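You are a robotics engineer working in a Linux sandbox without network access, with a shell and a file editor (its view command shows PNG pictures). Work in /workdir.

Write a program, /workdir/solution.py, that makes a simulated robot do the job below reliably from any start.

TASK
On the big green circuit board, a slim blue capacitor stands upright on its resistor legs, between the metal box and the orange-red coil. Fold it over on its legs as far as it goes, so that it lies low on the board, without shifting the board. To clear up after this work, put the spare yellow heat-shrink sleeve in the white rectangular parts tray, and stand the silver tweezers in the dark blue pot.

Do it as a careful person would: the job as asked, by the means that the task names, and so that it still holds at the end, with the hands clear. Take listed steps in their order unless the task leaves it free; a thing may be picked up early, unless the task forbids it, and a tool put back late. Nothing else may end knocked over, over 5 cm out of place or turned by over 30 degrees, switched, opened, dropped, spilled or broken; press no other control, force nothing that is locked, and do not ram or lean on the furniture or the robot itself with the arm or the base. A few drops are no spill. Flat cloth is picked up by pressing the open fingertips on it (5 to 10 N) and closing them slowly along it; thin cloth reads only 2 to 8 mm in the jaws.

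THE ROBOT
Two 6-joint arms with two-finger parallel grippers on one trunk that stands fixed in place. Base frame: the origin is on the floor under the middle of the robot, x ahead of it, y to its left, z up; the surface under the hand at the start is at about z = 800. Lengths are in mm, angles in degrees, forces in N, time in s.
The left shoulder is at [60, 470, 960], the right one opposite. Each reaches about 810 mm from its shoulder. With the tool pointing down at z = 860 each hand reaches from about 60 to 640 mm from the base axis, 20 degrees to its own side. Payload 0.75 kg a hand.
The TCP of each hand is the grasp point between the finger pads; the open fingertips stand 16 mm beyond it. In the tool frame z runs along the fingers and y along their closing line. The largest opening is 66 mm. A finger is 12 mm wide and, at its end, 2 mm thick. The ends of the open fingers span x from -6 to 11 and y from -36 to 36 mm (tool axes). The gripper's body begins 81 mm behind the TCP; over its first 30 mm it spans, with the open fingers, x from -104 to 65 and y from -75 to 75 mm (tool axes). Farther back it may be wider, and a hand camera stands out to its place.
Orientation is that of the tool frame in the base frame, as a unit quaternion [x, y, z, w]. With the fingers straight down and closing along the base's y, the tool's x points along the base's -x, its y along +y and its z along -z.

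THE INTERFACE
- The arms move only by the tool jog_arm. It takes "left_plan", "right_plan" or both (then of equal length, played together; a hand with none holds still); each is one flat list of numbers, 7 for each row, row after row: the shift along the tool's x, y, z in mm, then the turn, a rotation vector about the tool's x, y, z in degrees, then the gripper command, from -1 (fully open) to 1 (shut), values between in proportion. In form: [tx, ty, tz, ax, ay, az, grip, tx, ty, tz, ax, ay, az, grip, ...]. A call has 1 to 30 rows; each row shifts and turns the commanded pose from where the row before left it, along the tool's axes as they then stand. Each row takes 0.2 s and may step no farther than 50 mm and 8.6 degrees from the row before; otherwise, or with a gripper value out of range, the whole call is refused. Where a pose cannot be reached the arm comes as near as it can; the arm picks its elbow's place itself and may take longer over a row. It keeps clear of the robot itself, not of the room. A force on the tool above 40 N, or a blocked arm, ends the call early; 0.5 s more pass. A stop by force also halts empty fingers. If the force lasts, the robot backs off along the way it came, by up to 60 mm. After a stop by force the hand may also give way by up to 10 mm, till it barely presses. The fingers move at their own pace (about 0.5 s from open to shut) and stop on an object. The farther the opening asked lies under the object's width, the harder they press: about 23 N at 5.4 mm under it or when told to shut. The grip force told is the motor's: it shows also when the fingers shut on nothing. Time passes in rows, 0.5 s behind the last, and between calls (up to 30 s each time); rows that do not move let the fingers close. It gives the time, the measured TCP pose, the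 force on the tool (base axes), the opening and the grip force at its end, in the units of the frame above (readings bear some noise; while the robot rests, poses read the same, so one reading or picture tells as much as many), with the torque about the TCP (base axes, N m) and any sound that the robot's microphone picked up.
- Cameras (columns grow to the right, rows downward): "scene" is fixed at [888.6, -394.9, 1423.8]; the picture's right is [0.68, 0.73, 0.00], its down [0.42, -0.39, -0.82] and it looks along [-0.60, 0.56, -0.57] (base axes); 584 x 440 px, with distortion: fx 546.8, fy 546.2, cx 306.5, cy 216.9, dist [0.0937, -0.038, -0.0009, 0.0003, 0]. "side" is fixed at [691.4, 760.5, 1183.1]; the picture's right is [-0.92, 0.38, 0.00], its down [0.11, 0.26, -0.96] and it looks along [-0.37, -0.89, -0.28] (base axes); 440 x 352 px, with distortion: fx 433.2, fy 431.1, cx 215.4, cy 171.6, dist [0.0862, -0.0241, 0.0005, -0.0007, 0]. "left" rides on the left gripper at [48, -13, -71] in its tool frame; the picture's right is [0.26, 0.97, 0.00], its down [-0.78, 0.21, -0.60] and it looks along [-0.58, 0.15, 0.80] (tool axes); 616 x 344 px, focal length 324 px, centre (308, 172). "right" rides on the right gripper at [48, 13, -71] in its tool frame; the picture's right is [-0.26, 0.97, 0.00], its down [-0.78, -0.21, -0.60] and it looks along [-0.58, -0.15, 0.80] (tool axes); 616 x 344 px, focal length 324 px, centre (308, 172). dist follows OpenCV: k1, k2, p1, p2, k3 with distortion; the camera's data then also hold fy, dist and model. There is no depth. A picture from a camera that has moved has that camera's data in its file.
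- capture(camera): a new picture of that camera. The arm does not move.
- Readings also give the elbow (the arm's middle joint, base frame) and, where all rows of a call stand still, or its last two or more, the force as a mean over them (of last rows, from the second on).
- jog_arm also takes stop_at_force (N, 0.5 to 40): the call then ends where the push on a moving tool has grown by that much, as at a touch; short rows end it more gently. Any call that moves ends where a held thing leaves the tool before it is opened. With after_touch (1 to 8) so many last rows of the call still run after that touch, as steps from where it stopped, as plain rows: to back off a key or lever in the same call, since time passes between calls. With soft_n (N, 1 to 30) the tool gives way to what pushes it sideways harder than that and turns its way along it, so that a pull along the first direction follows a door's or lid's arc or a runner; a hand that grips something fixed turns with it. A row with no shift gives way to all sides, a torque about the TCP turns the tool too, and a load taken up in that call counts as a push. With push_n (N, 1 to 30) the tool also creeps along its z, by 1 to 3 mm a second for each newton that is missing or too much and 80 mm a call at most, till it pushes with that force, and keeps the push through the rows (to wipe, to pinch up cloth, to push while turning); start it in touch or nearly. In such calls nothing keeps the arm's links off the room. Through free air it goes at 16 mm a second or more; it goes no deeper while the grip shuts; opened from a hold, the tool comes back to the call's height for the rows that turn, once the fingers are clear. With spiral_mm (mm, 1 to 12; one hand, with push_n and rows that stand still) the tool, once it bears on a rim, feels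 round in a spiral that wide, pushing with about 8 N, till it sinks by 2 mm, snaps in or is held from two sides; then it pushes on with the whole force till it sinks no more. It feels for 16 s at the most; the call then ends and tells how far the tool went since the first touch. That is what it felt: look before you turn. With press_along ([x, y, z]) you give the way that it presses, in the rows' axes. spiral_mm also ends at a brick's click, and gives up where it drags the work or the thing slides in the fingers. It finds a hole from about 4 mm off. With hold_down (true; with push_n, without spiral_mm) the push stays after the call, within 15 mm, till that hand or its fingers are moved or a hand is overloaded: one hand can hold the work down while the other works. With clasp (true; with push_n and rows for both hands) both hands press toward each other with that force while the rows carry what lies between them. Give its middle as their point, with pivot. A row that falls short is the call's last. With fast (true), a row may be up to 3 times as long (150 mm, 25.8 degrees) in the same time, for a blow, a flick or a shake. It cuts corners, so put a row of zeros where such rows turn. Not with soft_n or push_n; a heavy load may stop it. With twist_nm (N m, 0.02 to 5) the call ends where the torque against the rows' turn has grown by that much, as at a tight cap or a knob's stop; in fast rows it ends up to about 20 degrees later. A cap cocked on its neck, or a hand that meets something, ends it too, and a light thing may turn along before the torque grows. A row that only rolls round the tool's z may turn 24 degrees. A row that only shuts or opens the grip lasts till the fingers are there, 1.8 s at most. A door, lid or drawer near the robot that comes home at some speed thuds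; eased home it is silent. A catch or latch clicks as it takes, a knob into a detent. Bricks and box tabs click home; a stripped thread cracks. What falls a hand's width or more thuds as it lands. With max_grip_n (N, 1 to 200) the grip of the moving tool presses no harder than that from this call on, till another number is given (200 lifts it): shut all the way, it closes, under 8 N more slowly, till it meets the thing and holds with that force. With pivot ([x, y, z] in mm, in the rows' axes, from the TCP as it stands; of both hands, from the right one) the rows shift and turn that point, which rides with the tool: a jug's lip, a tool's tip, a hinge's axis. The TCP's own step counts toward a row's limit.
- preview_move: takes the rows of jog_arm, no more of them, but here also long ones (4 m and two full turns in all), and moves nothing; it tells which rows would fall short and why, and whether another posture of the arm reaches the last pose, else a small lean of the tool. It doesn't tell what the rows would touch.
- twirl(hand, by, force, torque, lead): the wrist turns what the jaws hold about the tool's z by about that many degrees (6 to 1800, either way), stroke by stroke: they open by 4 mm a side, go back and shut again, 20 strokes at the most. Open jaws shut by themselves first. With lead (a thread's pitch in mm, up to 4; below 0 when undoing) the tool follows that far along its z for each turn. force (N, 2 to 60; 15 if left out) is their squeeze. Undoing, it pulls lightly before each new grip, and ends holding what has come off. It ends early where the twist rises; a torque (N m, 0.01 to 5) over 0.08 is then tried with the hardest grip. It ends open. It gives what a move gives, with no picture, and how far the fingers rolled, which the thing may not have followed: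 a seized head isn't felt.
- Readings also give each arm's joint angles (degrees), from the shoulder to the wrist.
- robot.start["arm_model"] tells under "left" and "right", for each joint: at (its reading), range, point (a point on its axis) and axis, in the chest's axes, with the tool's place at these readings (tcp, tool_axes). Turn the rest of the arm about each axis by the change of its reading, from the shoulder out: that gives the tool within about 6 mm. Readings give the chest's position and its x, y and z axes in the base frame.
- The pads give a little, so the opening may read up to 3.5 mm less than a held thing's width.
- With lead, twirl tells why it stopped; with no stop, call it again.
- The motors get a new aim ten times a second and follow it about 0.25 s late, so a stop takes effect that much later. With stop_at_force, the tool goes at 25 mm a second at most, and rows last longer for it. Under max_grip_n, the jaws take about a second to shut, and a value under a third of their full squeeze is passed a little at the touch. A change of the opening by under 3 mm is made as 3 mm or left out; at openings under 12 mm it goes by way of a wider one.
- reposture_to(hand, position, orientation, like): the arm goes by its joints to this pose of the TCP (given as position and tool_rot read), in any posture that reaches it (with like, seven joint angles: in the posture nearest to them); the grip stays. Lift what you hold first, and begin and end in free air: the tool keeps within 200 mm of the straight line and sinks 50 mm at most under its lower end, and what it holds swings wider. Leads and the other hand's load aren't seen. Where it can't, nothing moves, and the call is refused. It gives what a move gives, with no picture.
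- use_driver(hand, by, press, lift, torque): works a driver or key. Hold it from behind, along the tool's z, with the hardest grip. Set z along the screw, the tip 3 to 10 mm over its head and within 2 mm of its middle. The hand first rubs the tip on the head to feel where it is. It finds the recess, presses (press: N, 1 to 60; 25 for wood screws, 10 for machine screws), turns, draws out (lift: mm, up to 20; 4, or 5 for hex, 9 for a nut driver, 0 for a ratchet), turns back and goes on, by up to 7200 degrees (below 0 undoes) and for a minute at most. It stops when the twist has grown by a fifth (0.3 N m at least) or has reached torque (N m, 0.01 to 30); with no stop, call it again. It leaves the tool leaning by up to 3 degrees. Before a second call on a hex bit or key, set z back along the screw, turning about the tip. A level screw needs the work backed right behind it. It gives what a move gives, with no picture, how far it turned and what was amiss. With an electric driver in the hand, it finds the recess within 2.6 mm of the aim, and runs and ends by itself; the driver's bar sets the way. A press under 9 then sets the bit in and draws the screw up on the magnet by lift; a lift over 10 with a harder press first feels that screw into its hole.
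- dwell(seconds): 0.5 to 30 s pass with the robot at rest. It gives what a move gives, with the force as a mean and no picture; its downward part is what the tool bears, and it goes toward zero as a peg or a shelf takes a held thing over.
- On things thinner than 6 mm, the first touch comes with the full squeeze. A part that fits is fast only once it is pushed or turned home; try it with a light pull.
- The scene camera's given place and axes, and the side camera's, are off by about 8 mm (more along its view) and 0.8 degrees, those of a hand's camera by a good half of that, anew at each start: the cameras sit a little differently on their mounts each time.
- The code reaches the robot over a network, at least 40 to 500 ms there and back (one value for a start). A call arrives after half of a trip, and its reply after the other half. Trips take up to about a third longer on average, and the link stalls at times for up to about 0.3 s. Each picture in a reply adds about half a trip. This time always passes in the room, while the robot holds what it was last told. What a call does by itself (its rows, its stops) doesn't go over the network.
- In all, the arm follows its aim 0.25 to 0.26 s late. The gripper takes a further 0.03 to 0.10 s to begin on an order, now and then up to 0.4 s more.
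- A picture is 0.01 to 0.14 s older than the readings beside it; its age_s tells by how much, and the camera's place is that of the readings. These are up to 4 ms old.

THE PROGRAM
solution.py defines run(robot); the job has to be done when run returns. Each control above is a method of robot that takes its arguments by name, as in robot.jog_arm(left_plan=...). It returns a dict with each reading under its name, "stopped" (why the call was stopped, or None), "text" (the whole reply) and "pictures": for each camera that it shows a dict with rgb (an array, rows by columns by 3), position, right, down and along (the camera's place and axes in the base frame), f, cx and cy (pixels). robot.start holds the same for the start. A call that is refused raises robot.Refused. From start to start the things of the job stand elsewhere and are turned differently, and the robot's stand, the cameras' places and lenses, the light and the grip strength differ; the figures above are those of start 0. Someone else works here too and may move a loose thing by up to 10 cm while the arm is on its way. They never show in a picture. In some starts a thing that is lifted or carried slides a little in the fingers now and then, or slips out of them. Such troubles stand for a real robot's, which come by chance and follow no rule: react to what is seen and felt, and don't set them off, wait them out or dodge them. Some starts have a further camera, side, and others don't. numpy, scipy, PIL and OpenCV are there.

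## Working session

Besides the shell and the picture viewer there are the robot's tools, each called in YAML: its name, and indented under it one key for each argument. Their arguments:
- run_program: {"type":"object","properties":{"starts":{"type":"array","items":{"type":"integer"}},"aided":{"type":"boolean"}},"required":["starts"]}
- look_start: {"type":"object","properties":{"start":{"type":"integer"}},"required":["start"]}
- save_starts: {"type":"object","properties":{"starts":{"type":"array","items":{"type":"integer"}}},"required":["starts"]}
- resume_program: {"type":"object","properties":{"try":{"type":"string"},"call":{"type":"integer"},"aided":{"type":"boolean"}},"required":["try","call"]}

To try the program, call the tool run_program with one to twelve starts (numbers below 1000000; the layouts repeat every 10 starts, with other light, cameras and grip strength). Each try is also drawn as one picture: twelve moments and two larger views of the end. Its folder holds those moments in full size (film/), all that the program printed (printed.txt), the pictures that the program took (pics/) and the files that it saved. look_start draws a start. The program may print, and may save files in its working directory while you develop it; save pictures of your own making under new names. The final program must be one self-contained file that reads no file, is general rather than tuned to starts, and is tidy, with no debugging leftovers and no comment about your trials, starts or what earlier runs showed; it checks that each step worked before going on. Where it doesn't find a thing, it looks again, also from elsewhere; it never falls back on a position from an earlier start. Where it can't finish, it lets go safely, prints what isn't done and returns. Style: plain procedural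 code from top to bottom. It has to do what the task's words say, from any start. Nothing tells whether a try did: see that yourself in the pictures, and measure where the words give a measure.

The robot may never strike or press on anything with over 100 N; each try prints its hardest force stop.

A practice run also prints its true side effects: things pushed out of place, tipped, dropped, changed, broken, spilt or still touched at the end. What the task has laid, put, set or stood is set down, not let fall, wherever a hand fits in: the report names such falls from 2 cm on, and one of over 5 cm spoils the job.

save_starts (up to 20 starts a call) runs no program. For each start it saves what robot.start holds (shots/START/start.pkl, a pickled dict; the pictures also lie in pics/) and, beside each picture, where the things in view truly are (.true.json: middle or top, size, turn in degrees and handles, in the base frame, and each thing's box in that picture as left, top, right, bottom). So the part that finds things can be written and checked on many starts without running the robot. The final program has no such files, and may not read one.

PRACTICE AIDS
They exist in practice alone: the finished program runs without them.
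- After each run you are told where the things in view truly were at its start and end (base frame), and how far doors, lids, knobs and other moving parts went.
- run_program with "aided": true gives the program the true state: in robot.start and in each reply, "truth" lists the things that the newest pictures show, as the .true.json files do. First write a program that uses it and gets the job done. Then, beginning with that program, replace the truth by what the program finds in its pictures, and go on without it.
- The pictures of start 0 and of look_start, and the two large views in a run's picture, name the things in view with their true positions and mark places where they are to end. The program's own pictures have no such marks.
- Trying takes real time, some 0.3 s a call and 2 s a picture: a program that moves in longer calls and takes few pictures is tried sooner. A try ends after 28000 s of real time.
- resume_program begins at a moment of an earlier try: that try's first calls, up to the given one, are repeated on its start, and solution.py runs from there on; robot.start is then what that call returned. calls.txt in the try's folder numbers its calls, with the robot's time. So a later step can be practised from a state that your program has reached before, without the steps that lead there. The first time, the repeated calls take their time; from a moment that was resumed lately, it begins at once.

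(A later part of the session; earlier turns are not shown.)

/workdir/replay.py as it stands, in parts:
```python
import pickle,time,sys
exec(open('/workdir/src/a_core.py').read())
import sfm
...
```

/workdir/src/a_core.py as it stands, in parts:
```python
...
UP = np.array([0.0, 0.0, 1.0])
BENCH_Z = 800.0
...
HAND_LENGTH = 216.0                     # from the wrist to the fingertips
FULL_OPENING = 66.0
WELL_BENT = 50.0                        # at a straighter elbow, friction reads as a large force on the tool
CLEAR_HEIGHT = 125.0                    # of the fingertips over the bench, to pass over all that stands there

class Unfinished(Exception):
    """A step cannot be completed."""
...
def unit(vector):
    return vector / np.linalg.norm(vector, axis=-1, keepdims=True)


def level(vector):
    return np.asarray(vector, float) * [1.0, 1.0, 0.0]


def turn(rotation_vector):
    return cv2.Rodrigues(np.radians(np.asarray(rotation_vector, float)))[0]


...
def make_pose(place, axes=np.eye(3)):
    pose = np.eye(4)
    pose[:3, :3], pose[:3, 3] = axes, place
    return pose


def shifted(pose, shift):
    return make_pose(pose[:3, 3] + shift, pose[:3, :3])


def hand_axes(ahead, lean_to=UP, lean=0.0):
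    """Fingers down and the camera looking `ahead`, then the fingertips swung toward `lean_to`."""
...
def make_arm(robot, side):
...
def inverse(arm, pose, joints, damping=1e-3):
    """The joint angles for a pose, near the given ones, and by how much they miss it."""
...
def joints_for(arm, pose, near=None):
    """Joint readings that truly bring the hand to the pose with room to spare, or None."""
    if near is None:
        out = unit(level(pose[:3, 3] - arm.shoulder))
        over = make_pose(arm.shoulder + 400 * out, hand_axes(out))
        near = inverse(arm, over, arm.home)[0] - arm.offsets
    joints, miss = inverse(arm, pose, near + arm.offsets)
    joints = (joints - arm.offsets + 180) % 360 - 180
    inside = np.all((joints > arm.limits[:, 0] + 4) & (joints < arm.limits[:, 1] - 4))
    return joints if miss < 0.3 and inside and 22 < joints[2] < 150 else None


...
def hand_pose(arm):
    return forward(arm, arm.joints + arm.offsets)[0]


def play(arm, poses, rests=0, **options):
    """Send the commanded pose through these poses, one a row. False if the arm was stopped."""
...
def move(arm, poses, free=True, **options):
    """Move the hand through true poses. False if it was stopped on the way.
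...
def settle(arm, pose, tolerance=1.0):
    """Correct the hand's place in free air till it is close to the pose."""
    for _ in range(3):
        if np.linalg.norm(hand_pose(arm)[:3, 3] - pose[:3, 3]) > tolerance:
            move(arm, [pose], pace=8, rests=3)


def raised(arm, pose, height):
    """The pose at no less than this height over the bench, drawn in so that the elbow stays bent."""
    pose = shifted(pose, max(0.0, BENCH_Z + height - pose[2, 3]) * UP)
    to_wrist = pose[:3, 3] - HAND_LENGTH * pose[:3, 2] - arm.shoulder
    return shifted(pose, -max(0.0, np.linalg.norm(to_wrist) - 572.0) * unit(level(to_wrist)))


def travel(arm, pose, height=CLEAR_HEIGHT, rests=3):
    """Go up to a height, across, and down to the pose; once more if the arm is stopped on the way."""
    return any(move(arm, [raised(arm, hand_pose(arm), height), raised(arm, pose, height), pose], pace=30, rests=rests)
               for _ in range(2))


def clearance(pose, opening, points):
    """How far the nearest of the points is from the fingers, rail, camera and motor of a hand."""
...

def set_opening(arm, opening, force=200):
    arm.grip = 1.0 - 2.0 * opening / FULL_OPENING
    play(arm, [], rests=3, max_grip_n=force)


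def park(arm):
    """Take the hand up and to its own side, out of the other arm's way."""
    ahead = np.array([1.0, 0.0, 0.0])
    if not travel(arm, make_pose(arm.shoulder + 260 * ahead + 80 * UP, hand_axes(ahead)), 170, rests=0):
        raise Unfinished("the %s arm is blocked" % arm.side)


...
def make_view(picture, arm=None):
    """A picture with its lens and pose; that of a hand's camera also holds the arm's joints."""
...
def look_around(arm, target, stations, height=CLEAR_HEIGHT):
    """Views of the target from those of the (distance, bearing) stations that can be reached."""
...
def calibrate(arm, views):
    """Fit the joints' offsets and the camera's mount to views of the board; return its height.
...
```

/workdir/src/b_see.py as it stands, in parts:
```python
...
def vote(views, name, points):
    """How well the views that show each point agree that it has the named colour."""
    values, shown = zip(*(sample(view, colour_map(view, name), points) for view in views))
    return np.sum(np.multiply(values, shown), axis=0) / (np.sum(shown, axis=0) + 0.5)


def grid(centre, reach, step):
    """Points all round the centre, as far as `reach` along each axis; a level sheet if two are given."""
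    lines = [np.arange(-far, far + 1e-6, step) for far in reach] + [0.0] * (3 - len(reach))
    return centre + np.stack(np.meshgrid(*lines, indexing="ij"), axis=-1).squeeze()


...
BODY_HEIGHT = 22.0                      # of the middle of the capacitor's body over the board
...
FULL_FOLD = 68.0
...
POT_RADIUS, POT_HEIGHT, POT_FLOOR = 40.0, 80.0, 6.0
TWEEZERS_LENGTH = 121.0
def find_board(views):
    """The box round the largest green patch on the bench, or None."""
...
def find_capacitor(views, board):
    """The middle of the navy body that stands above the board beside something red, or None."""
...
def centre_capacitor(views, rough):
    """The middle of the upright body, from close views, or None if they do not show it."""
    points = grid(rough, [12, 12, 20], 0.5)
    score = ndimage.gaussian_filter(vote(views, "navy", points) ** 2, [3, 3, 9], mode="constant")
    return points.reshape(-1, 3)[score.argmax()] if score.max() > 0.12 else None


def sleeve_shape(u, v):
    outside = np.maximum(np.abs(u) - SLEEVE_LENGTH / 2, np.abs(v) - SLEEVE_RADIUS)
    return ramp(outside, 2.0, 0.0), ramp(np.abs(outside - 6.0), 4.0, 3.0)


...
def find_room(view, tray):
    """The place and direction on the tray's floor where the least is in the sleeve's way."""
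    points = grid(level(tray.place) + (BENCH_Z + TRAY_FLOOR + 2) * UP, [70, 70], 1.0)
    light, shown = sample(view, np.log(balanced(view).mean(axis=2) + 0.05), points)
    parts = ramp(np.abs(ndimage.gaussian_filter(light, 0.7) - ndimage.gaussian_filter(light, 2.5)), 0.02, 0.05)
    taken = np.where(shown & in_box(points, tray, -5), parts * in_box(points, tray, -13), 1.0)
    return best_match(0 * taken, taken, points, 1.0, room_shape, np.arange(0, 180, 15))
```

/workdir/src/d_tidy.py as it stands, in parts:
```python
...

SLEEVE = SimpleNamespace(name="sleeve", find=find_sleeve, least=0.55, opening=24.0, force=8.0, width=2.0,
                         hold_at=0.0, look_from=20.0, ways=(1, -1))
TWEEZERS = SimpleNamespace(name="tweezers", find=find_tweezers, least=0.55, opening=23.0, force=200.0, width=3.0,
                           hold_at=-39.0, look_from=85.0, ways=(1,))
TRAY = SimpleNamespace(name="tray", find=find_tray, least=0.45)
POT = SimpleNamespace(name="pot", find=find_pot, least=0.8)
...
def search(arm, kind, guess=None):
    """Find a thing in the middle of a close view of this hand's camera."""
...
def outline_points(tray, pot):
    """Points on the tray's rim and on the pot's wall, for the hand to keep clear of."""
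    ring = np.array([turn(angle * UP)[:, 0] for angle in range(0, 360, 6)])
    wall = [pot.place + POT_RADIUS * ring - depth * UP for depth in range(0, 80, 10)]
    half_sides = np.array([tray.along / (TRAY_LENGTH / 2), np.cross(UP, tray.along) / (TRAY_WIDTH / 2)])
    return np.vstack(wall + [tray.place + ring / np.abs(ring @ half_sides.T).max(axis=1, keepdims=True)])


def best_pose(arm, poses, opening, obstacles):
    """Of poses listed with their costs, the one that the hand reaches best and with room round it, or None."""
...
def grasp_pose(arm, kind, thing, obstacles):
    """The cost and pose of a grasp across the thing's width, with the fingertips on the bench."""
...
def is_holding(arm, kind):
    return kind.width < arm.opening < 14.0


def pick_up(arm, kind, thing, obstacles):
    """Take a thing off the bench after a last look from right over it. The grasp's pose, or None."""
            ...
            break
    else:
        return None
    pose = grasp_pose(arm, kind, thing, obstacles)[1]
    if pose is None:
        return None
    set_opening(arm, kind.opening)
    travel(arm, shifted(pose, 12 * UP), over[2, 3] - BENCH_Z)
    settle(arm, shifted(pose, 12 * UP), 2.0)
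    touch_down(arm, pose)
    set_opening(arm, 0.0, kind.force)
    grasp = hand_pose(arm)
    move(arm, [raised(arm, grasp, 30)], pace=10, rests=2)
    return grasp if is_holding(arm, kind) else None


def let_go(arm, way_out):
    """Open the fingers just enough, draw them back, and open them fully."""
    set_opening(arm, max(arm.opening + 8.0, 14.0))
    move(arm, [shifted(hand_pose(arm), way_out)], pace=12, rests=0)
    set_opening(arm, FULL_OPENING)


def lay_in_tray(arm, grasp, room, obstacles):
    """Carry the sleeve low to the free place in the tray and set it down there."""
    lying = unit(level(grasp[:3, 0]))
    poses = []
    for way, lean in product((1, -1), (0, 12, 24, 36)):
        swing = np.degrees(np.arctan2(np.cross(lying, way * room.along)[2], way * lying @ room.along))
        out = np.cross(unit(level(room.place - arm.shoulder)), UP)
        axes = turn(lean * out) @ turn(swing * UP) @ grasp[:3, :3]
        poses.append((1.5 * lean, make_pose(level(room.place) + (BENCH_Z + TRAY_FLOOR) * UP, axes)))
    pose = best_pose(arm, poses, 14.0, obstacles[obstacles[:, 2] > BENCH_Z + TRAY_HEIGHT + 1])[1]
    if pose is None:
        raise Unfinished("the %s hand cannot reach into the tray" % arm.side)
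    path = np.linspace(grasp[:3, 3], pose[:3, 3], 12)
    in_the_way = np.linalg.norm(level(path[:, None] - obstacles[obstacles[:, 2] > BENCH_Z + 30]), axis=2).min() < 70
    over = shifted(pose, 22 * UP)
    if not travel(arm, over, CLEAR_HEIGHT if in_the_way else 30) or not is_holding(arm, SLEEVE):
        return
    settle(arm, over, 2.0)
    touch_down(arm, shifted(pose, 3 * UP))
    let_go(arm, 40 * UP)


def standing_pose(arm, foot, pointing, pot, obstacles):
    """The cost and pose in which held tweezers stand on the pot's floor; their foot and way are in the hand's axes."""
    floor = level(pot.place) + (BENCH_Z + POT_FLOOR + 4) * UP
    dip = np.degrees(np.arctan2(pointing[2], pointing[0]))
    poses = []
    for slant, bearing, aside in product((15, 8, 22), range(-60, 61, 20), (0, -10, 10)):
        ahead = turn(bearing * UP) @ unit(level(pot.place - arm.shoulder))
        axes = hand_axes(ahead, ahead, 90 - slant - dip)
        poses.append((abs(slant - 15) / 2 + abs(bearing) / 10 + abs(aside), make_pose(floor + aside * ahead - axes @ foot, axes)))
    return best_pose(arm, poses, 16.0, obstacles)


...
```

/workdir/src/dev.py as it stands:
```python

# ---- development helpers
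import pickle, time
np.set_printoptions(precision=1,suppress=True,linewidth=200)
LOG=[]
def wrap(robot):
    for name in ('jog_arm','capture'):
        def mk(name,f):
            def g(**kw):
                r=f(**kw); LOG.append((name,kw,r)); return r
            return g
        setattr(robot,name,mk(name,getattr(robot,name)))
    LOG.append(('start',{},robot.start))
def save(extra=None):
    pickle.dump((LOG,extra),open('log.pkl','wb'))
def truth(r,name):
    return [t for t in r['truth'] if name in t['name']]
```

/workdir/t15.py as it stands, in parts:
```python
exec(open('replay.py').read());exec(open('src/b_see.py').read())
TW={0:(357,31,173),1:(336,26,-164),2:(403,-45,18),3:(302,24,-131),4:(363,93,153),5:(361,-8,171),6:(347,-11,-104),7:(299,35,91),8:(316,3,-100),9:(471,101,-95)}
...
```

View /workdir/v/a.png

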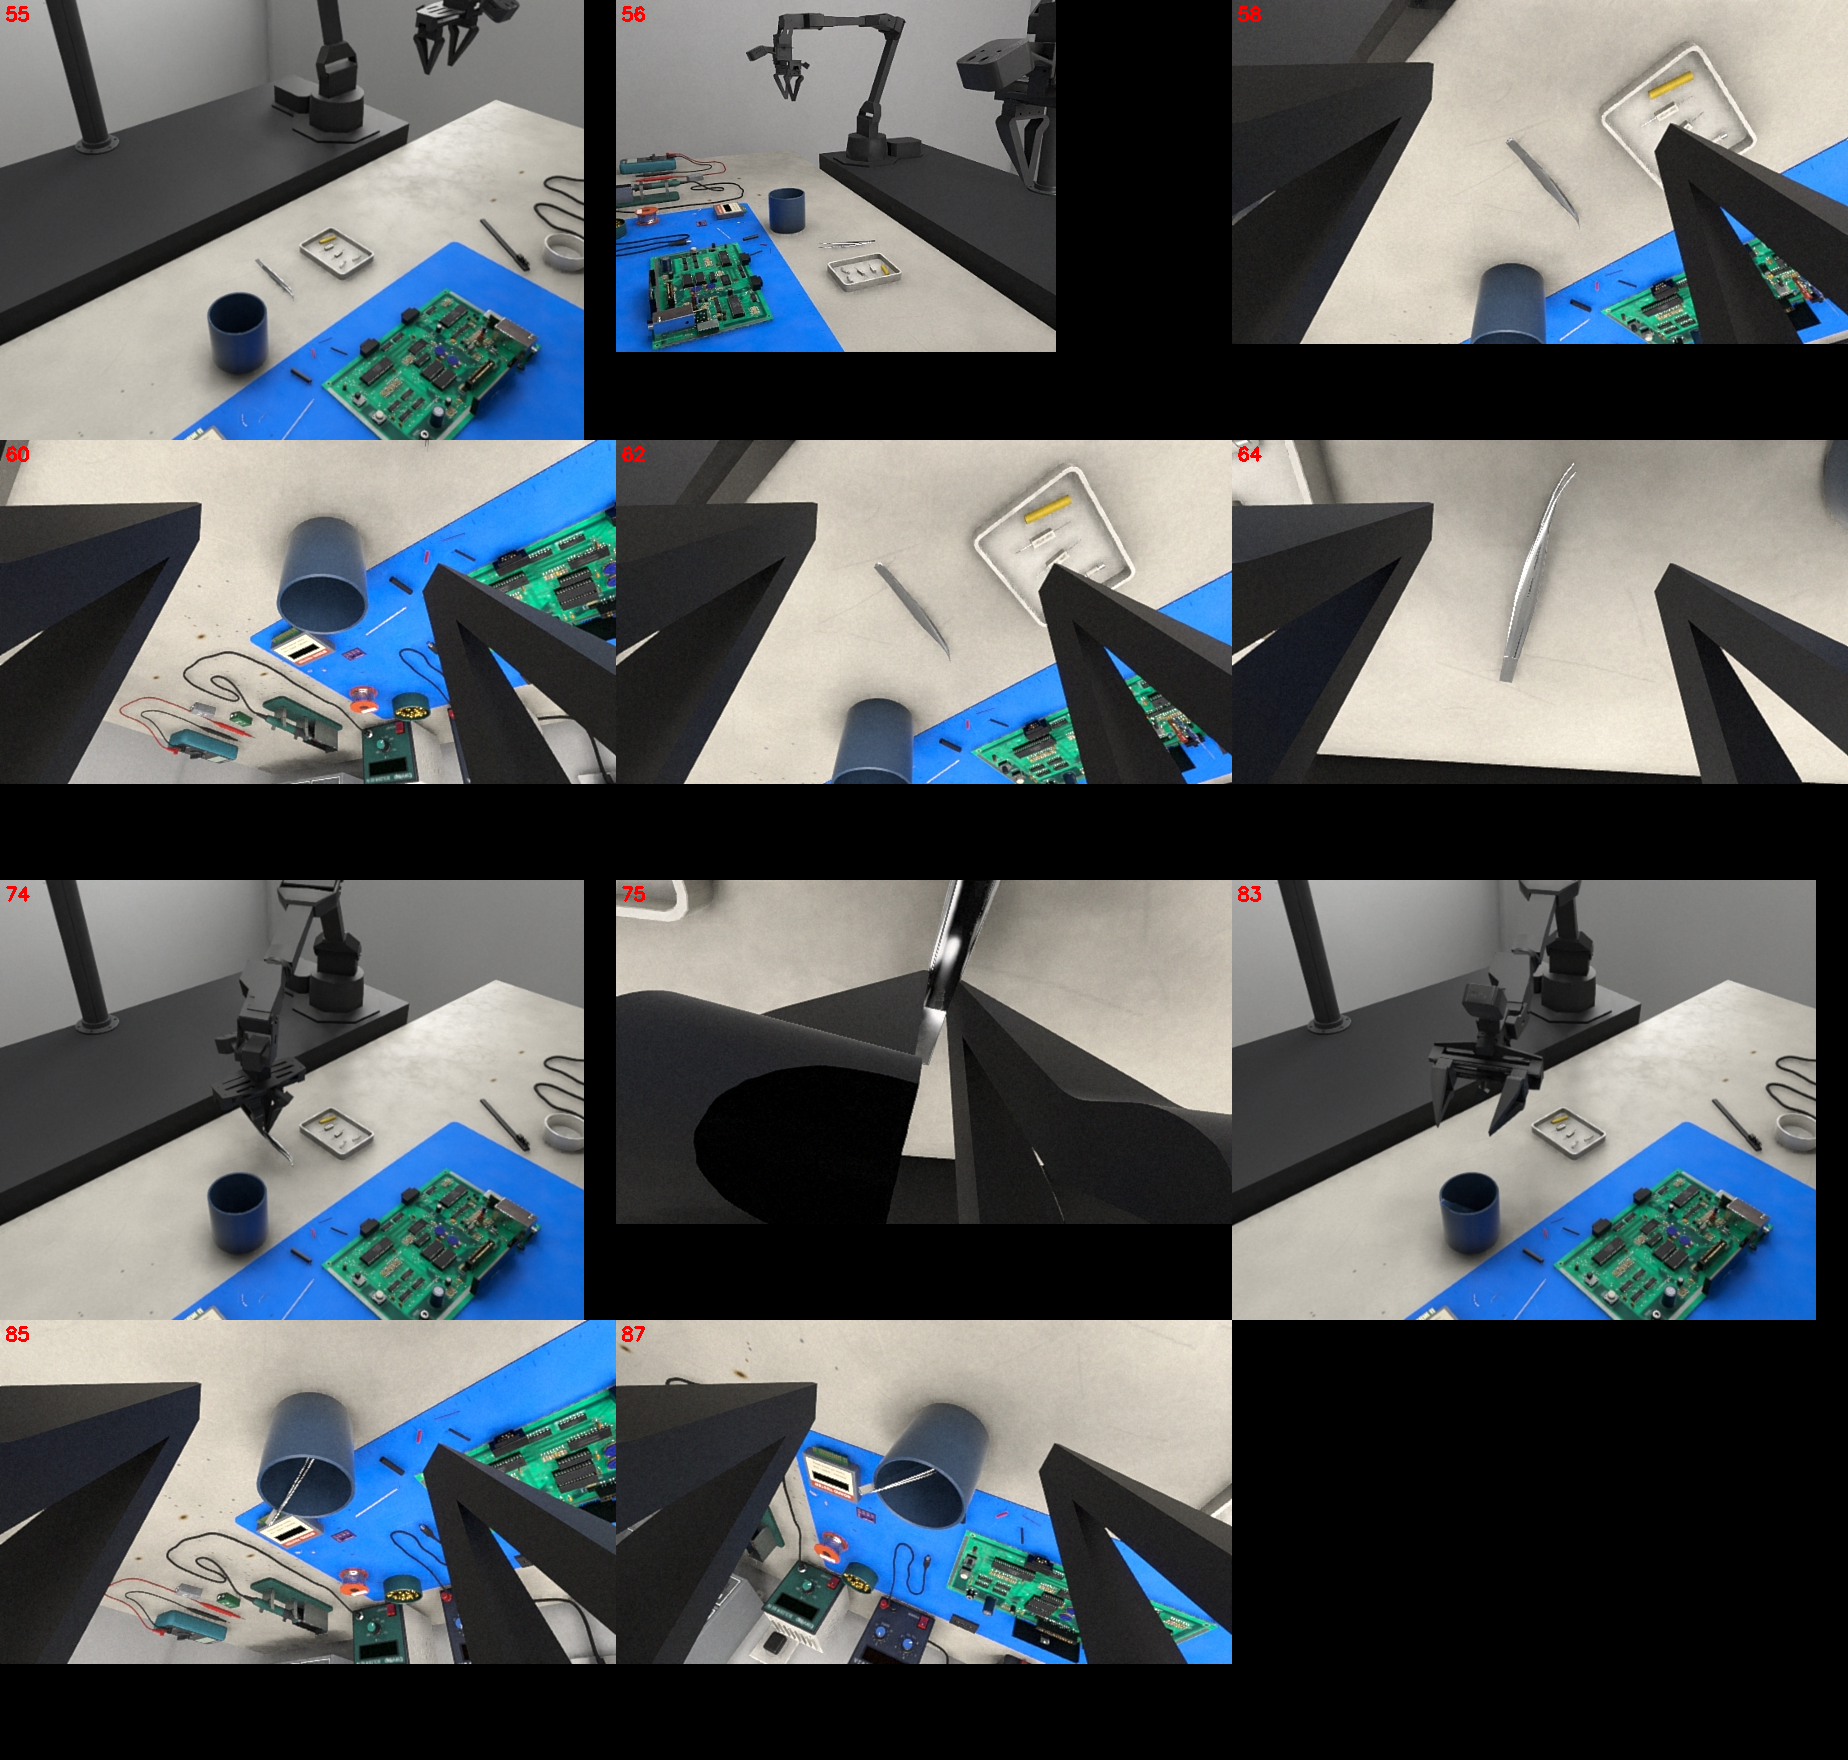

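```bash
cd /workdir && python3 - <<'E'
s=open('src/a_core.py').read()
s=s.replace('''    joints, miss = inverse(arm, pose, near + arm.offsets)
    joints = (joints - arm.offsets + 180) % 360 - 180
''','''    joints, miss = inverse(arm, pose, near + arm.offsets)
    if np.cos(np.radians(joints[3])) < 0:
        joints, miss = inverse(arm, pose, joints * [1, 1, 1, 1, -1, 1] + [0, 0, 0, 180, 0, 180])
    joints = (joints - arm.offsets + 180) % 360 - 180
''')
s=s.replace('''def set_opening(arm, opening, force=200):
    arm.grip = 1.0 - 2.0 * opening / FULL_OPENING
    play(arm, [], rests=3, max_grip_n=force)
''','''def set_opening(arm, opening):
    arm.grip = 1.0 - 2.0 * min(opening / FULL_OPENING, 1.0)
    play(arm, [], rests=3)
''')
s=s.replace('''def raised(arm''','''def stretch(arm, pose):
    """How far the wrist is from the shoulder."""
    return np.linalg.norm(pose[:3, 3] - HAND_LENGTH * pose[:3, 2] - arm.shoulder)


def raised(arm''')
s=s.replace('''    to_wrist = pose[:3, 3] - HAND_LENGTH * pose[:3, 2] - arm.shoulder
    return shifted(pose, -max(0.0, np.linalg.norm(to_wrist) - 572.0) * unit(level(to_wrist)))
''','''    return shifted(pose, max(0.0, stretch(arm, pose) - EASY_STRETCH) * unit(level(arm.shoulder - pose[:3, 3])))
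''')
s=s.replace('''CLEAR_HEIGHT =''','''EASY_STRETCH = 572.0                    # from the shoulder to the wrist with the elbow just well bent
CLEAR_HEIGHT =''',1)
open('src/a_core.py','w').write(s)

s=open('src/b_see.py').read()
s=s.replace('''def sleeve_shape(''','''def on_arc(foot, ahead, angle, radius):
    """The point so far up the capacitor when it is folded by this angle."""
    return foot + radius * (np.cos(np.radians(angle)) * UP + np.sin(np.radians(angle)) * ahead)


def fold_angle(views, foot, ahead):
    """By how much the views show the body folded, or None if they do not show it."""
    angles = np.arange(-10, 90, 1.0)
    points = np.array([[[on_arc(foot, ahead, angle, BODY_HEIGHT + along) + aside * np.cross(UP, ahead)
                         for aside in np.arange(-4, 4.1, 0.5)] for along in range(-4, 5)] for angle in angles])
    score = ndimage.gaussian_filter((vote(views, "navy", points) ** 2).mean(axis=1), 3.0, mode="constant").max(axis=1)
    return angles[score.argmax()] if score.max() > 0.08 else None


def sleeve_shape(''')
open('src/b_see.py','w').write(s)

s=open('src/d_tidy.py').read()
s=s.replace('opening=24.0, force=7.0, width=2.0','opening=24.0, closed=3.5').replace('opening=24.0, force=8.0, width=2.0','opening=24.0, closed=3.5').replace('force=200.0, width=3.0','closed=0.0')
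s=s.replace('kind.width < arm.opening < 14.0','kind.closed + 1.5 < arm.opening < 14.0').replace('set_opening(arm, 0.0, kind.force)','set_opening(arm, kind.closed)')
s=s.replace('shifted(pose, 12 * UP), 2.0)','shifted(pose, 12 * UP), 3.5)').replace('settle(arm, over, 2.0)','settle(arm, over, 2.5)')
i=s.index('def standing_pose')
s=s[:i]+'''def holding_upright(foot, pointing, place, ahead, slant):
    """The hand's pose that puts the foot of held tweezers at the place, their top slanting ahead.

    The foot and the way they point are given in the hand's axes.
    """
    axes = hand_axes(ahead, ahead, 90 - slant - np.degrees(np.arctan2(pointing[2], pointing[0])))
    return make_pose(place - axes @ foot, axes)


def standing_pose(arm, foot, pointing, pot, obstacles):
    """The cost and pose in which held tweezers stand on the pot's floor, about to lean on its far rim."""
    poses = []
    for slant, bearing in product((15, 9, 21), range(-60, 61, 20)):
        ahead = turn(bearing * UP) @ unit(level(pot.place - arm.shoulder))
        aside = POT_RADIUS - 8 - (POT_HEIGHT - POT_FLOOR) * np.tan(np.radians(slant))
        place = level(pot.place) + aside * ahead + (BENCH_Z + POT_FLOOR) * UP
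        poses.append((abs(slant - 15) + abs(bearing) / 10, holding_upright(foot, pointing, place, ahead, slant)))
    return best_pose(arm, poses, 16.0, obstacles)


def stand_in_pot(arm, grasp, tweezers, pot, obstacles):
    """Turn the held tweezers points down over the pot, lower them to its floor and let go."""
    foot = (tweezers.place + TWEEZERS_LENGTH / 2 * tweezers.along - grasp[:3, 3]) @ grasp[:3, :3] * [1, 0, 1]
    pointing = tweezers.along @ grasp[:3, :3]
    pose = standing_pose(arm, foot, pointing, pot, obstacles)[1]
    if pose is None:
        raise Unfinished("the %s hand cannot reach into the pot" % arm.side)
    ahead = np.cross(pose[:3, 1], UP)
    over = holding_upright(foot, pointing, pot.place + 28 * UP, ahead, 5)
    before = raised(arm, make_pose(over[:3, 3], hand_axes(ahead, ahead, 30)), 0)
    if not (move(arm, [raised(arm, grasp, 150), before, over], pace=30, rests=3) and is_holding(arm, TWEEZERS)):
        return
    settle(arm, over, 4.0)
    inside = holding_upright(foot, pointing, pot.place - 20 * UP, ahead, 9)
    near = shifted(pose, 12 * UP - 4 * ahead)
    move(arm, [inside, near], pace=12, rests=3)
    move(arm, [shifted(pose, -1 * UP)], pace=4, rests=3, free=False)
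    set_opening(arm, 26.0)
    move(arm, [shifted(pose, 10 * UP - 20 * pose[:3, 2]), shifted(over, -25 * over[:3, 2])], pace=12, rests=0)
    set_opening(arm, FULL_OPENING)
    move(arm, [before], pace=30, rests=0)
'''
open('src/d_tidy.py','w').write(s)
E
cat > src/c_fold.py <<'E'


# ---------------------------------------------------------------- folding the capacitor

CLOSE_STATIONS = [(175, -20), (170, 30), (180, 70)]


def survey(arm, board):
    """Views of the board from several sides, on which the arm is then calibrated."""
    distance = np.linalg.norm(level(board.place - arm.shoulder)) / 2
    views = [make_view(arm.robot.start["pictures"][arm.side], arm)]
    views += look_around(arm, board.place, [(1.2 * distance, 0), (distance, -33), (0.88 * distance, 0), (distance, 35)])
    calibrate(arm, views)
    return views


def leaning_pose(place, toward, lean, drift=0.0, roll=0.0):
    """The fingertips at the place, swung by `lean` toward a direction and drifting to its left."""
    side = np.cross(UP, toward)
    along = unit(np.sin(np.radians(lean)) * toward + drift * side - np.cos(np.radians(lean)) * UP)
    across = unit(side - along * (side @ along))
    return make_pose(place, np.column_stack([np.cross(across, along), across, along]) @ turn(roll * UP))


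def reaching_pose(arm, wanted_stretch, place, toward, **options):
    """The most upright leaning pose for which the arm stretches no farther than wanted."""
    poses = [leaning_pose(place, toward, lean, **options) for lean in np.arange(10.0, 50.0, 0.25)]
    return next((pose for pose in poses if stretch(arm, pose) < wanted_stretch), poses[-1])


def pressing(arm, pose, depth):
    """The aim that presses the soft arm down at the pose without its fingertips creeping outward."""
    return shifted(pose, -depth * (UP + 0.38 * unit(level(pose[:3, 3] - arm.shoulder))))


def hold_board(arm, views, obstacles):
    """Press the shut fingers on a bare patch near the board's middle; return their pose."""
    board = find_board(views)
    points = grid(board.place, [160, 160], 1.5)
    room = 1.5 * ndimage.distance_transform_edt(vote(views, "green", points) > 0.4)
    far = np.linalg.norm(level(points - arm.shoulder), axis=2)
    cost = np.linalg.norm(points - board.place, axis=2) + 5 * (far - 722).clip(0) + 30 * (8 - room).clip(0)
    spot = points.reshape(-1, 3)[cost.argmin()]
    pose = reaching_pose(arm, 578, spot, unit(level(spot - arm.shoulder)))
    print('spot',spot,spot-board.place,cost.min(),clearance(pose,0,obstacles))
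    over = shifted(pose, 45 * UP - 8 * level(pose[:3, 2]))
    travel(arm, raised(arm, pose, CLEAR_HEIGHT), rests=0)
    set_opening(arm, 0.0)
    move(arm, [over], rests=2)
    move(arm, [shifted(pose, 12 * UP)], pace=8, rests=3)
    move(arm, [pose, pressing(arm, pose, 34)], pace=6, rests=2, free=False)
    return pose


def push_capacitor(arm, foot, ahead, depth):
    """With shut fingers, follow the capacitor's upper leg through its fold and press it down at the end."""
    side = np.cross(UP, ahead)
    bearing = unit(level(foot - arm.shoulder)) @ side
    grip = dict(drift=np.sign(bearing) * np.interp(abs(bearing), [0.45, 0.51], [0.14, 0.2]), roll=90)

    def on_leg(angle, radius, aside):
        return on_arc(foot, ahead, angle, radius) + on_arc(aside * side, ahead, angle - 90, 2.0)

    last_stretch = np.clip(stretch(arm, leaning_pose(on_leg(FULL_FOLD, 37, 0), ahead, 39, **grip)), 578, 595)

    def pose_at(angle, radius, aside):
        wanted = last_stretch + 3.0 * (1 - angle / FULL_FOLD)
        return reaching_pose(arm, wanted, on_leg(angle, radius, aside), ahead, **grip)

    start = pose_at(-14, 43, 2.5)
    travel(arm, raised(arm, shifted(start, -15 * ahead), 100), 100, rests=0)
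    set_opening(arm, 0.0)
    move(arm, [shifted(start, 14 * UP - 6 * ahead)], pace=12, rests=2)
    move(arm, [start], pace=6, rests=3)
    tell(arm,'p0',start)
    aim, steer = start, 0.0
    for angles in ([-5, 5, 15], [25, 35], [45, 55], [FULL_FOLD]):
        steer = np.clip(steer + 0.7 * (aim - hand_pose(arm))[:3, 3] @ side, -3.0, 3.0)
        aims = [pose_at(angle, 42 - angle / 14, 2.5 - angle / 40) for angle in angles]
        poses = [shifted(pose, steer * side - angle / 9 * UP) for pose, angle in zip(aims, angles)]
        move(arm, poses, pace=4, rests=1, free=False)
        aim = aims[-1]
        tell(arm,angles[-1],aim)
    move(arm, [pressing(arm, shifted(aim, steer * side), depth)], pace=4, rests=3, free=False)
    tell(arm,'press',aim)
    move(arm, [aim, raised(arm, aim, 60), raised(arm, aim, 100)], pace=12, rests=0, free=False)
    tell(arm,'up',aim)
    set_opening(arm, FULL_OPENING)
E
cat > e11.py <<'E'
def tell(arm,tag,goal):
    robot=arm.robot
    r=robot.capture(camera='side' if 'side' in robot.start['pictures'] else 'scene')
    c=truth(r,'capac');b=truth(r,'processor')
    if not c: c=truth(robot.capture(camera='scene'),'capac')
    h=hand_pose(arm)
    print(tag,'err',h[:3,3]-goal[:3,3],'lean',round(np.degrees(np.arccos(-h[2,2]))),'q',arm.joints[[1,2,4]],'F',round(np.linalg.norm(arm.reply[arm.side+'_contact_force'])),arm.reply['stopped'] or '',c and (c[0]['now'],c[0]['pivot']))
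def run(robot):
    wrap(robot)
    try: go(robot)
    finally: save()
def go(robot):
    left,right=make_arm(robot,'left'),make_arm(robot,'right')
    V0=[make_view(p,{'left':left,'right':right}.get(k)) for k,p in robot.start['pictures'].items()]
    board=find_board(V0)
    park(left)
    R=survey(right,board)
    pot=search(right,POT);print('pot',pot.place,pot.score)
    park(right)
    V=survey(left,board)
    board=find_board(V);c=find_capacitor(V,board)
    W=look_around(left,c,CLOSE_STATIONS,70)
    calibrate(left,V+W);c=centre_capacitor(W,c);board=find_board(V+W)
    side=board.along*np.sign(board.along@(c-board.place));ahead=np.cross(side,UP);print(c,'ahead',ahead*100,len(R),len(V),len(W))
    foot=c-BODY_HEIGHT*UP
    print('angle',fold_angle(W,foot,ahead))
    tray=search(left,TRAY);room=find_room(tray.view,tray)
    ob=outline_points(tray,pot)
    park(left)
    hp=hold_board(right,R,ob);tell(right,'hold',hp)
    push_capacitor(left,foot,ahead,28)
    park(left)
    move(right,[hp,raised(right,hp,60)],pace=10,rests=0,free=False);park(right);set_opening(right,FULL_OPENING)
    W=look_around(left,on_arc(foot,ahead,50,BODY_HEIGHT),CLOSE_STATIONS,70)
    print('angle',fold_angle(W,foot,ahead),[fold_angle([w],foot,ahead) for w in W])
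    sl=None
    for k in range(3):
        sl=search(left,SLEEVE,sl and sl.place);print('sleeve',sl.place,sl.score)
        g=pick_up(left,SLEEVE,sl,ob);print('op',left.opening,left.reply['left_grasp_force'])
        if g is not None: break
        let_go(left,20*UP)
    lay_in_tray(left,g,room,ob)
    tw=search(left,TWEEZERS);print('tw',tw.place,tw.along,tw.score)
    cost=lambda a: grasp_pose(a,TWEEZERS,tw,ob)[0]+standing_pose(a,np.array([100.,0,0]),np.array([1.,0,0]),pot,ob)[0]
    print('costs',cost(left),cost(right))
    arm=min((left,right),key=cost)
    if arm is right: park(left)
    pot=search(arm,POT,pot.place);print('pot',pot.place,pot.score);ob=outline_points(tray,pot)
    for k in range(3):
        tw=search(arm,TWEEZERS,tw.place);print('tw',tw.place,tw.along,tw.score)
        g=pick_up(arm,TWEEZERS,tw,ob);print('op',arm.opening)
        if g is not None: break
        let_go(arm,20*UP)
    stand_in_pot(arm,g,tw,pot,ob)
    look_around(arm,pot.place,[(260,0),(260,50)],200)
    park(arm)
E
cat src/a_core.py src/b_see.py src/c_fold.py src/d_tidy.py src/dev.py e11.py > solution.py; python3 -c "import solution"
```

```text
(no output)
```

run_program:
  starts: [0,7]
  aided: true

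```text
start 0: the program ran to its end; ended at 286 s after 118 calls; force stops 0; side effects: none; picture: runs/014_start0/film.png
truly, at the start (base frame, mm): upright blue capacitor middle [663.0, 161.0, 824.0], turned to -0.0 degrees (shut 0.0, open 68.0); wide heat-shrink sleeve middle [410.0, 270.0, 803.0], turned -90.0 degrees; white parts tray top [380.0, 150.0, 803.0], turned -90.0 degrees; curved tweezers middle [357.0, 31.0, 801.0], turned 173.0 degrees; tool pot middle [443.0, -106.0, 840.0], turned 17.0 degrees; tweezers leaf middle [357.0, 31.0, 805.0], turned to 5.0 degrees (shut 5.0, open 0.0); cement resistor middle [362.0, 150.0, 806.0], turned -96.0 degrees; cement resistor middle [386.0, 150.0, 806.0], turned -82.0 degrees; one-amp ceramic fuse middle [416.0, 166.0, 806.0], turned -90.0 degrees; white parts tray middle [380.0, 150.0, 807.0], turned -90.0 degrees; two-amp ceramic fuse middle [410.0, 136.0, 806.0], turned -70.0 degrees; fine heat-shrink sleeve middle [510.0, -2.0, 803.0], turned -15.0 degrees; wide heat-shrink sleeve middle [534.0, -72.0, 805.0], turned -80.0 degrees; thin heat-shrink sleeve middle [538.0, -2.0, 803.0], turned -70.0 degrees; solid-core audio wire middle [581.0, -122.0, 803.0], turned -90.0 degrees; processor chip middle [600.0, 8.0, 811.0], turned -90.0 degrees
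truly, at the end (base frame, mm): upright blue capacitor middle [683.0, 159.0, 813.0], turned to 68.0 degrees (shut 0.0, open 68.0); wide heat-shrink sleeve middle [347.0, 167.0, 806.0], turned 167.0 degrees; white parts tray top [381.0, 150.0, 803.0], turned -90.0 degrees; curved tweezers middle [453.0, -114.0, 851.0], turned -41.0 degrees; tool pot middle [445.0, -108.0, 840.0], turned 17.0 degrees; flux brush middle [559.0, 395.0, 807.0], turned -28.0 degrees; iron cord middle [599.0, -400.0, 806.0]; block battery middle [593.0, -565.0, 808.0], turned 105.0 degrees; one-amp ceramic fuse middle [416.0, 166.0, 806.0], turned -93.0 degrees; cement resistor middle [363.0, 151.0, 806.0], turned -95.0 degrees; cement resistor middle [387.0, 151.0, 806.0], turned -82.0 degrees; white parts tray middle [381.0, 150.0, 807.0], turned -90.0 degrees; solvent dish middle [650.0, 435.0, 815.0], turned -90.0 degrees; red test lead middle [547.0, -688.0, 806.0]; test cartridge middle [546.0, -240.0, 809.0], turned -90.0 degrees; two-amp ceramic fuse middle [411.0, 136.0, 806.0], turned -71.0 degrees
truly, parts that move: upright blue capacitor turns from 0 (shut) to 68 (open) degrees: -0 at the start, -0 to 68 on the way, 68 at the end; tweezers leaf turns from 5 (shut) to 0 (open) degrees: 5 at the start, 4.9 to 5 on the way, 5 at the end; board power switch slides from 0 (shut) to 6 (open) mm: 0 at the start, 0 to 0 on the way, 0 at the end; reset button slides from 0 (shut) to 2 (open) mm: -0 at the start, -0 to -0 on the way, -0 at the end; phase trimmer wheel turns from -130 (shut) to 130 (open) degrees: -0 at the start, -0 to -0 on the way, 0 at the end; hue trimmer wheel turns from -130 (shut) to 130 (open) degrees: -0 at the start, -0 to -0 on the way, 0 at the end; channel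 switch slides from 0 (shut) to 5 (open) mm: 0 at the start, 0 to 0 on the way, 0 at the end
pot [ 448. -113.  880.] 0.9232586
[662.5 173.  829. ] ahead [100.    1.3  -0. ] 5 5 3
angle 0.0
spot [592.3  -4.  805.5] [-58. -73.   0.] 93.23625904121208 5.303740277648146
hold err [-0.8  0.1  4.6] lean 41 q [57.1 51.6 29.8] F 29  (0.0, [663.0, 157.0, 806.0])
p0 err [-3.   0.3 -2.8] lean 23 q [54.2 44.1 57.4] F 7  (-0.0, [663.0, 157.0, 806.0])
15 err [-4.2  1.3 -8.8] lean 28 q [55.8 43.8 51.8] F 12  (10.0, [663.0, 157.0, 806.0])
35 err [-3.8  0.9 -8.8] lean 31 q [57.  44.1 47.3] F 9  (36.0, [663.0, 157.0, 806.0])
55 err [-2.9  0.4 -8.2] lean 34 q [58.2 44.7 42.9] F 27  (61.4, [663.0, 157.0, 806.0])
68.0 err [-1.5 -2.5 -3.3] lean 36 q [59.  44.4 40.8] F 14  (68.0, [666.0, 155.0, 806.0])
press err [-3.6 -2.  -2. ] lean 39 q [56.1 51.2 34.2] F 32  (68.0, [666.0, 155.0, 806.0])
up err [-12.6   5.3  81.7] lean 37 q [48.6 48.6 45.4] F 30  (68.0, [666.0, 155.0, 806.0])
angle 63.0 [np.float64(63.0), np.float64(51.0), np.float64(58.0)]
sleeve [408.  278.  803.5] 0.7278274
op 6.5 13.6
tw [360.  39. 802.] [ 1.  -0.1  0. ] 0.9270716
costs 11.225311506550145 11.833397246811433
pot [448. -98. 880.] 0.85621303
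tw [359.  39. 802.] [ 1.  -0.1  0. ] 0.9306842
op 7.6

start 7: the program crashed; ended at 146 s after 53 calls; force stops 0; side effects: main board is still touched; audio stack is still touched; audio stack does not stay where it was left; picture: runs/014_start7/film.png
truly, at the start (base frame, mm): upright blue capacitor middle [663.0, 111.0, 824.0], turned to -0.0 degrees (shut 0.0, open 68.0); wide heat-shrink sleeve middle [410.0, 220.0, 803.0], turned -90.0 degrees; white parts tray top [380.0, 100.0, 803.0], turned -90.0 degrees; curved tweezers middle [299.0, 35.0, 801.0], turned 91.0 degrees; tool pot middle [348.0, -247.0, 840.0], turned 53.0 degrees; cement resistor middle [362.0, 100.0, 806.0], turned -96.0 degrees; cement resistor middle [386.0, 100.0, 806.0], turned -82.0 degrees; white parts tray middle [380.0, 100.0, 807.0], turned -90.0 degrees; one-amp ceramic fuse middle [416.0, 116.0, 806.0], turned -90.0 degrees; two-amp ceramic fuse middle [410.0, 86.0, 806.0], turned -70.0 degrees; tweezers leaf middle [299.0, 35.0, 805.0], turned to 5.0 degrees (shut 5.0, open 0.0); video chip middle [609.0, 122.0, 811.0], turned -90.0 degrees; wide heat-shrink sleeve middle [534.0, -122.0, 805.0], turned -80.0 degrees; flux brush middle [559.0, 345.0, 807.0], turned -28.0 degrees; thin heat-shrink sleeve middle [538.0, -52.0, 803.0], turned -70.0 degrees; phase trimmer wheel middle [636.0, 50.0, 810.0], turned to -0.0 degrees (shut -130.0, open 130.0)
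truly, at the end (base frame, mm): upright blue capacitor middle [681.0, 110.0, 819.0], turned to 43.0 degrees (shut 0.0, open 68.0); wide heat-shrink sleeve middle [410.0, 220.0, 803.0], turned -90.0 degrees; white parts tray top [380.0, 100.0, 803.0], turned -90.0 degrees; curved tweezers middle [299.0, 35.0, 801.0], turned 91.0 degrees; tool pot middle [348.0, -247.0, 840.0], turned 53.0 degrees; processor chip middle [602.0, -42.0, 811.0], turned -91.0 degrees; bus buffer chip middle [633.0, 19.0, 811.0], turned -91.0 degrees; ram two memory chip middle [653.0, 15.0, 811.0], turned -91.0 degrees; phase trimmer wheel middle [640.0, 49.0, 810.0], turned to -0.0 degrees (shut -130.0, open 130.0); hue trimmer wheel middle [662.0, 48.0, 810.0], turned to -0.0 degrees (shut -130.0, open 130.0); video chip middle [615.0, 122.0, 811.0], turned -91.0 degrees; thin heat-shrink sleeve middle [538.0, -52.0, 803.0], turned -70.0 degrees; console circuit board middle [647.0, 28.0, 819.0], turned -91.0 degrees; ram one memory chip middle [672.0, 14.0, 811.0], turned -91.0 degrees; blue bench mat middle [675.0, -30.0, 801.0], turned -90.0 degrees; board power switch middle [613.0, -94.0, 816.0], slid to 0.1 (shut 0.0, open 6.0)
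truly, parts that move: upright blue capacitor turns from 0 (shut) to 68 (open) degrees: -0 at the start, -0 to 43 on the way, 43 at the end; tweezers leaf turns from 5 (shut) to 0 (open) degrees: 5 at the start, 5 to 5 on the way, 5 at the end; phase trimmer wheel turns from -130 (shut) to 130 (open) degrees: -0 at the start, -0 to -0 on the way, -0 at the end; board power switch slides from 0 (shut) to 6 (open) mm: 0 at the start, 0 to 0.1 on the way, 0.1 at the end; reset button slides from 0 (shut) to 2 (open) mm: -0 at the start, -0 to -0 on the way, -0 at the end; hue trimmer wheel turns from -130 (shut) to 130 (open) degrees: -0 at the start, -0 to -0 on the way, -0 at the end; channel switch slides from 0 (shut) to 5 (open) mm: 0 at the start, 0 to 0 on the way, 0 at the end
pot [ 347. -245.  880.] 0.9595019
[654.1  91.4 827.5] ahead [99.9 -3.3  0. ] 5 5 3
angle -1.0
spot [600.5   8.5 805.5] [-41.5 -23.5   0. ] 47.69171835864168 71.74198398819954
hold err [ 2.2 -0.4  3.8] lean 46 q [58.7 51.7 23.2] F 25  (0.0, [663.0, 107.0, 806.0])
p0 err [-1.6  0.4 -6.3] lean 27 q [63.8 27.5 62.8] F 22  (0.0, [663.0, 107.0, 806.0])
15 err [-2.3 -1.4 -4. ] lean 33 q [64.6 27.8 56.5] F 8  (9.1, [664.0, 107.0, 806.0])
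35 err [-2.1 -2.8 -5. ] lean 37 q [64.8 30.6 49.5] F 6  (26.9, [667.0, 107.0, 806.0])
55 err [-1.4 -2.1  0.3] lean 40 q [65.  32.6 44.4] F 15  (42.9, [669.0, 106.0, 806.0])
Traceback (most recent call last):
  File "solution.py", line 961, in run
    try: go(robot)
         ~~^^^^^^^
  File "solution.py", line 982, in go
    push_capacitor(left,foot,ahead,28)
    ~~~~~~~~~~~~~~^^^^^^^^^^^^^^^^^^^^
  File "solution.py", line 745, in push_capacitor
    move(arm, poses, pace=4, rests=1, free=False)
    ~~~~^^^^^^^^^^^^^^^^^^^^^^^^^^^^^^^^^^^^^^^^^
  File "solution.py", line 213, in move
    raise Unfinished("the %s hand cannot reach %s" % (arm.side, np.round(pose[:3, 3])))
<run_path>.Unfinished: the left hand cannot reach [688.  94. 814.]
```

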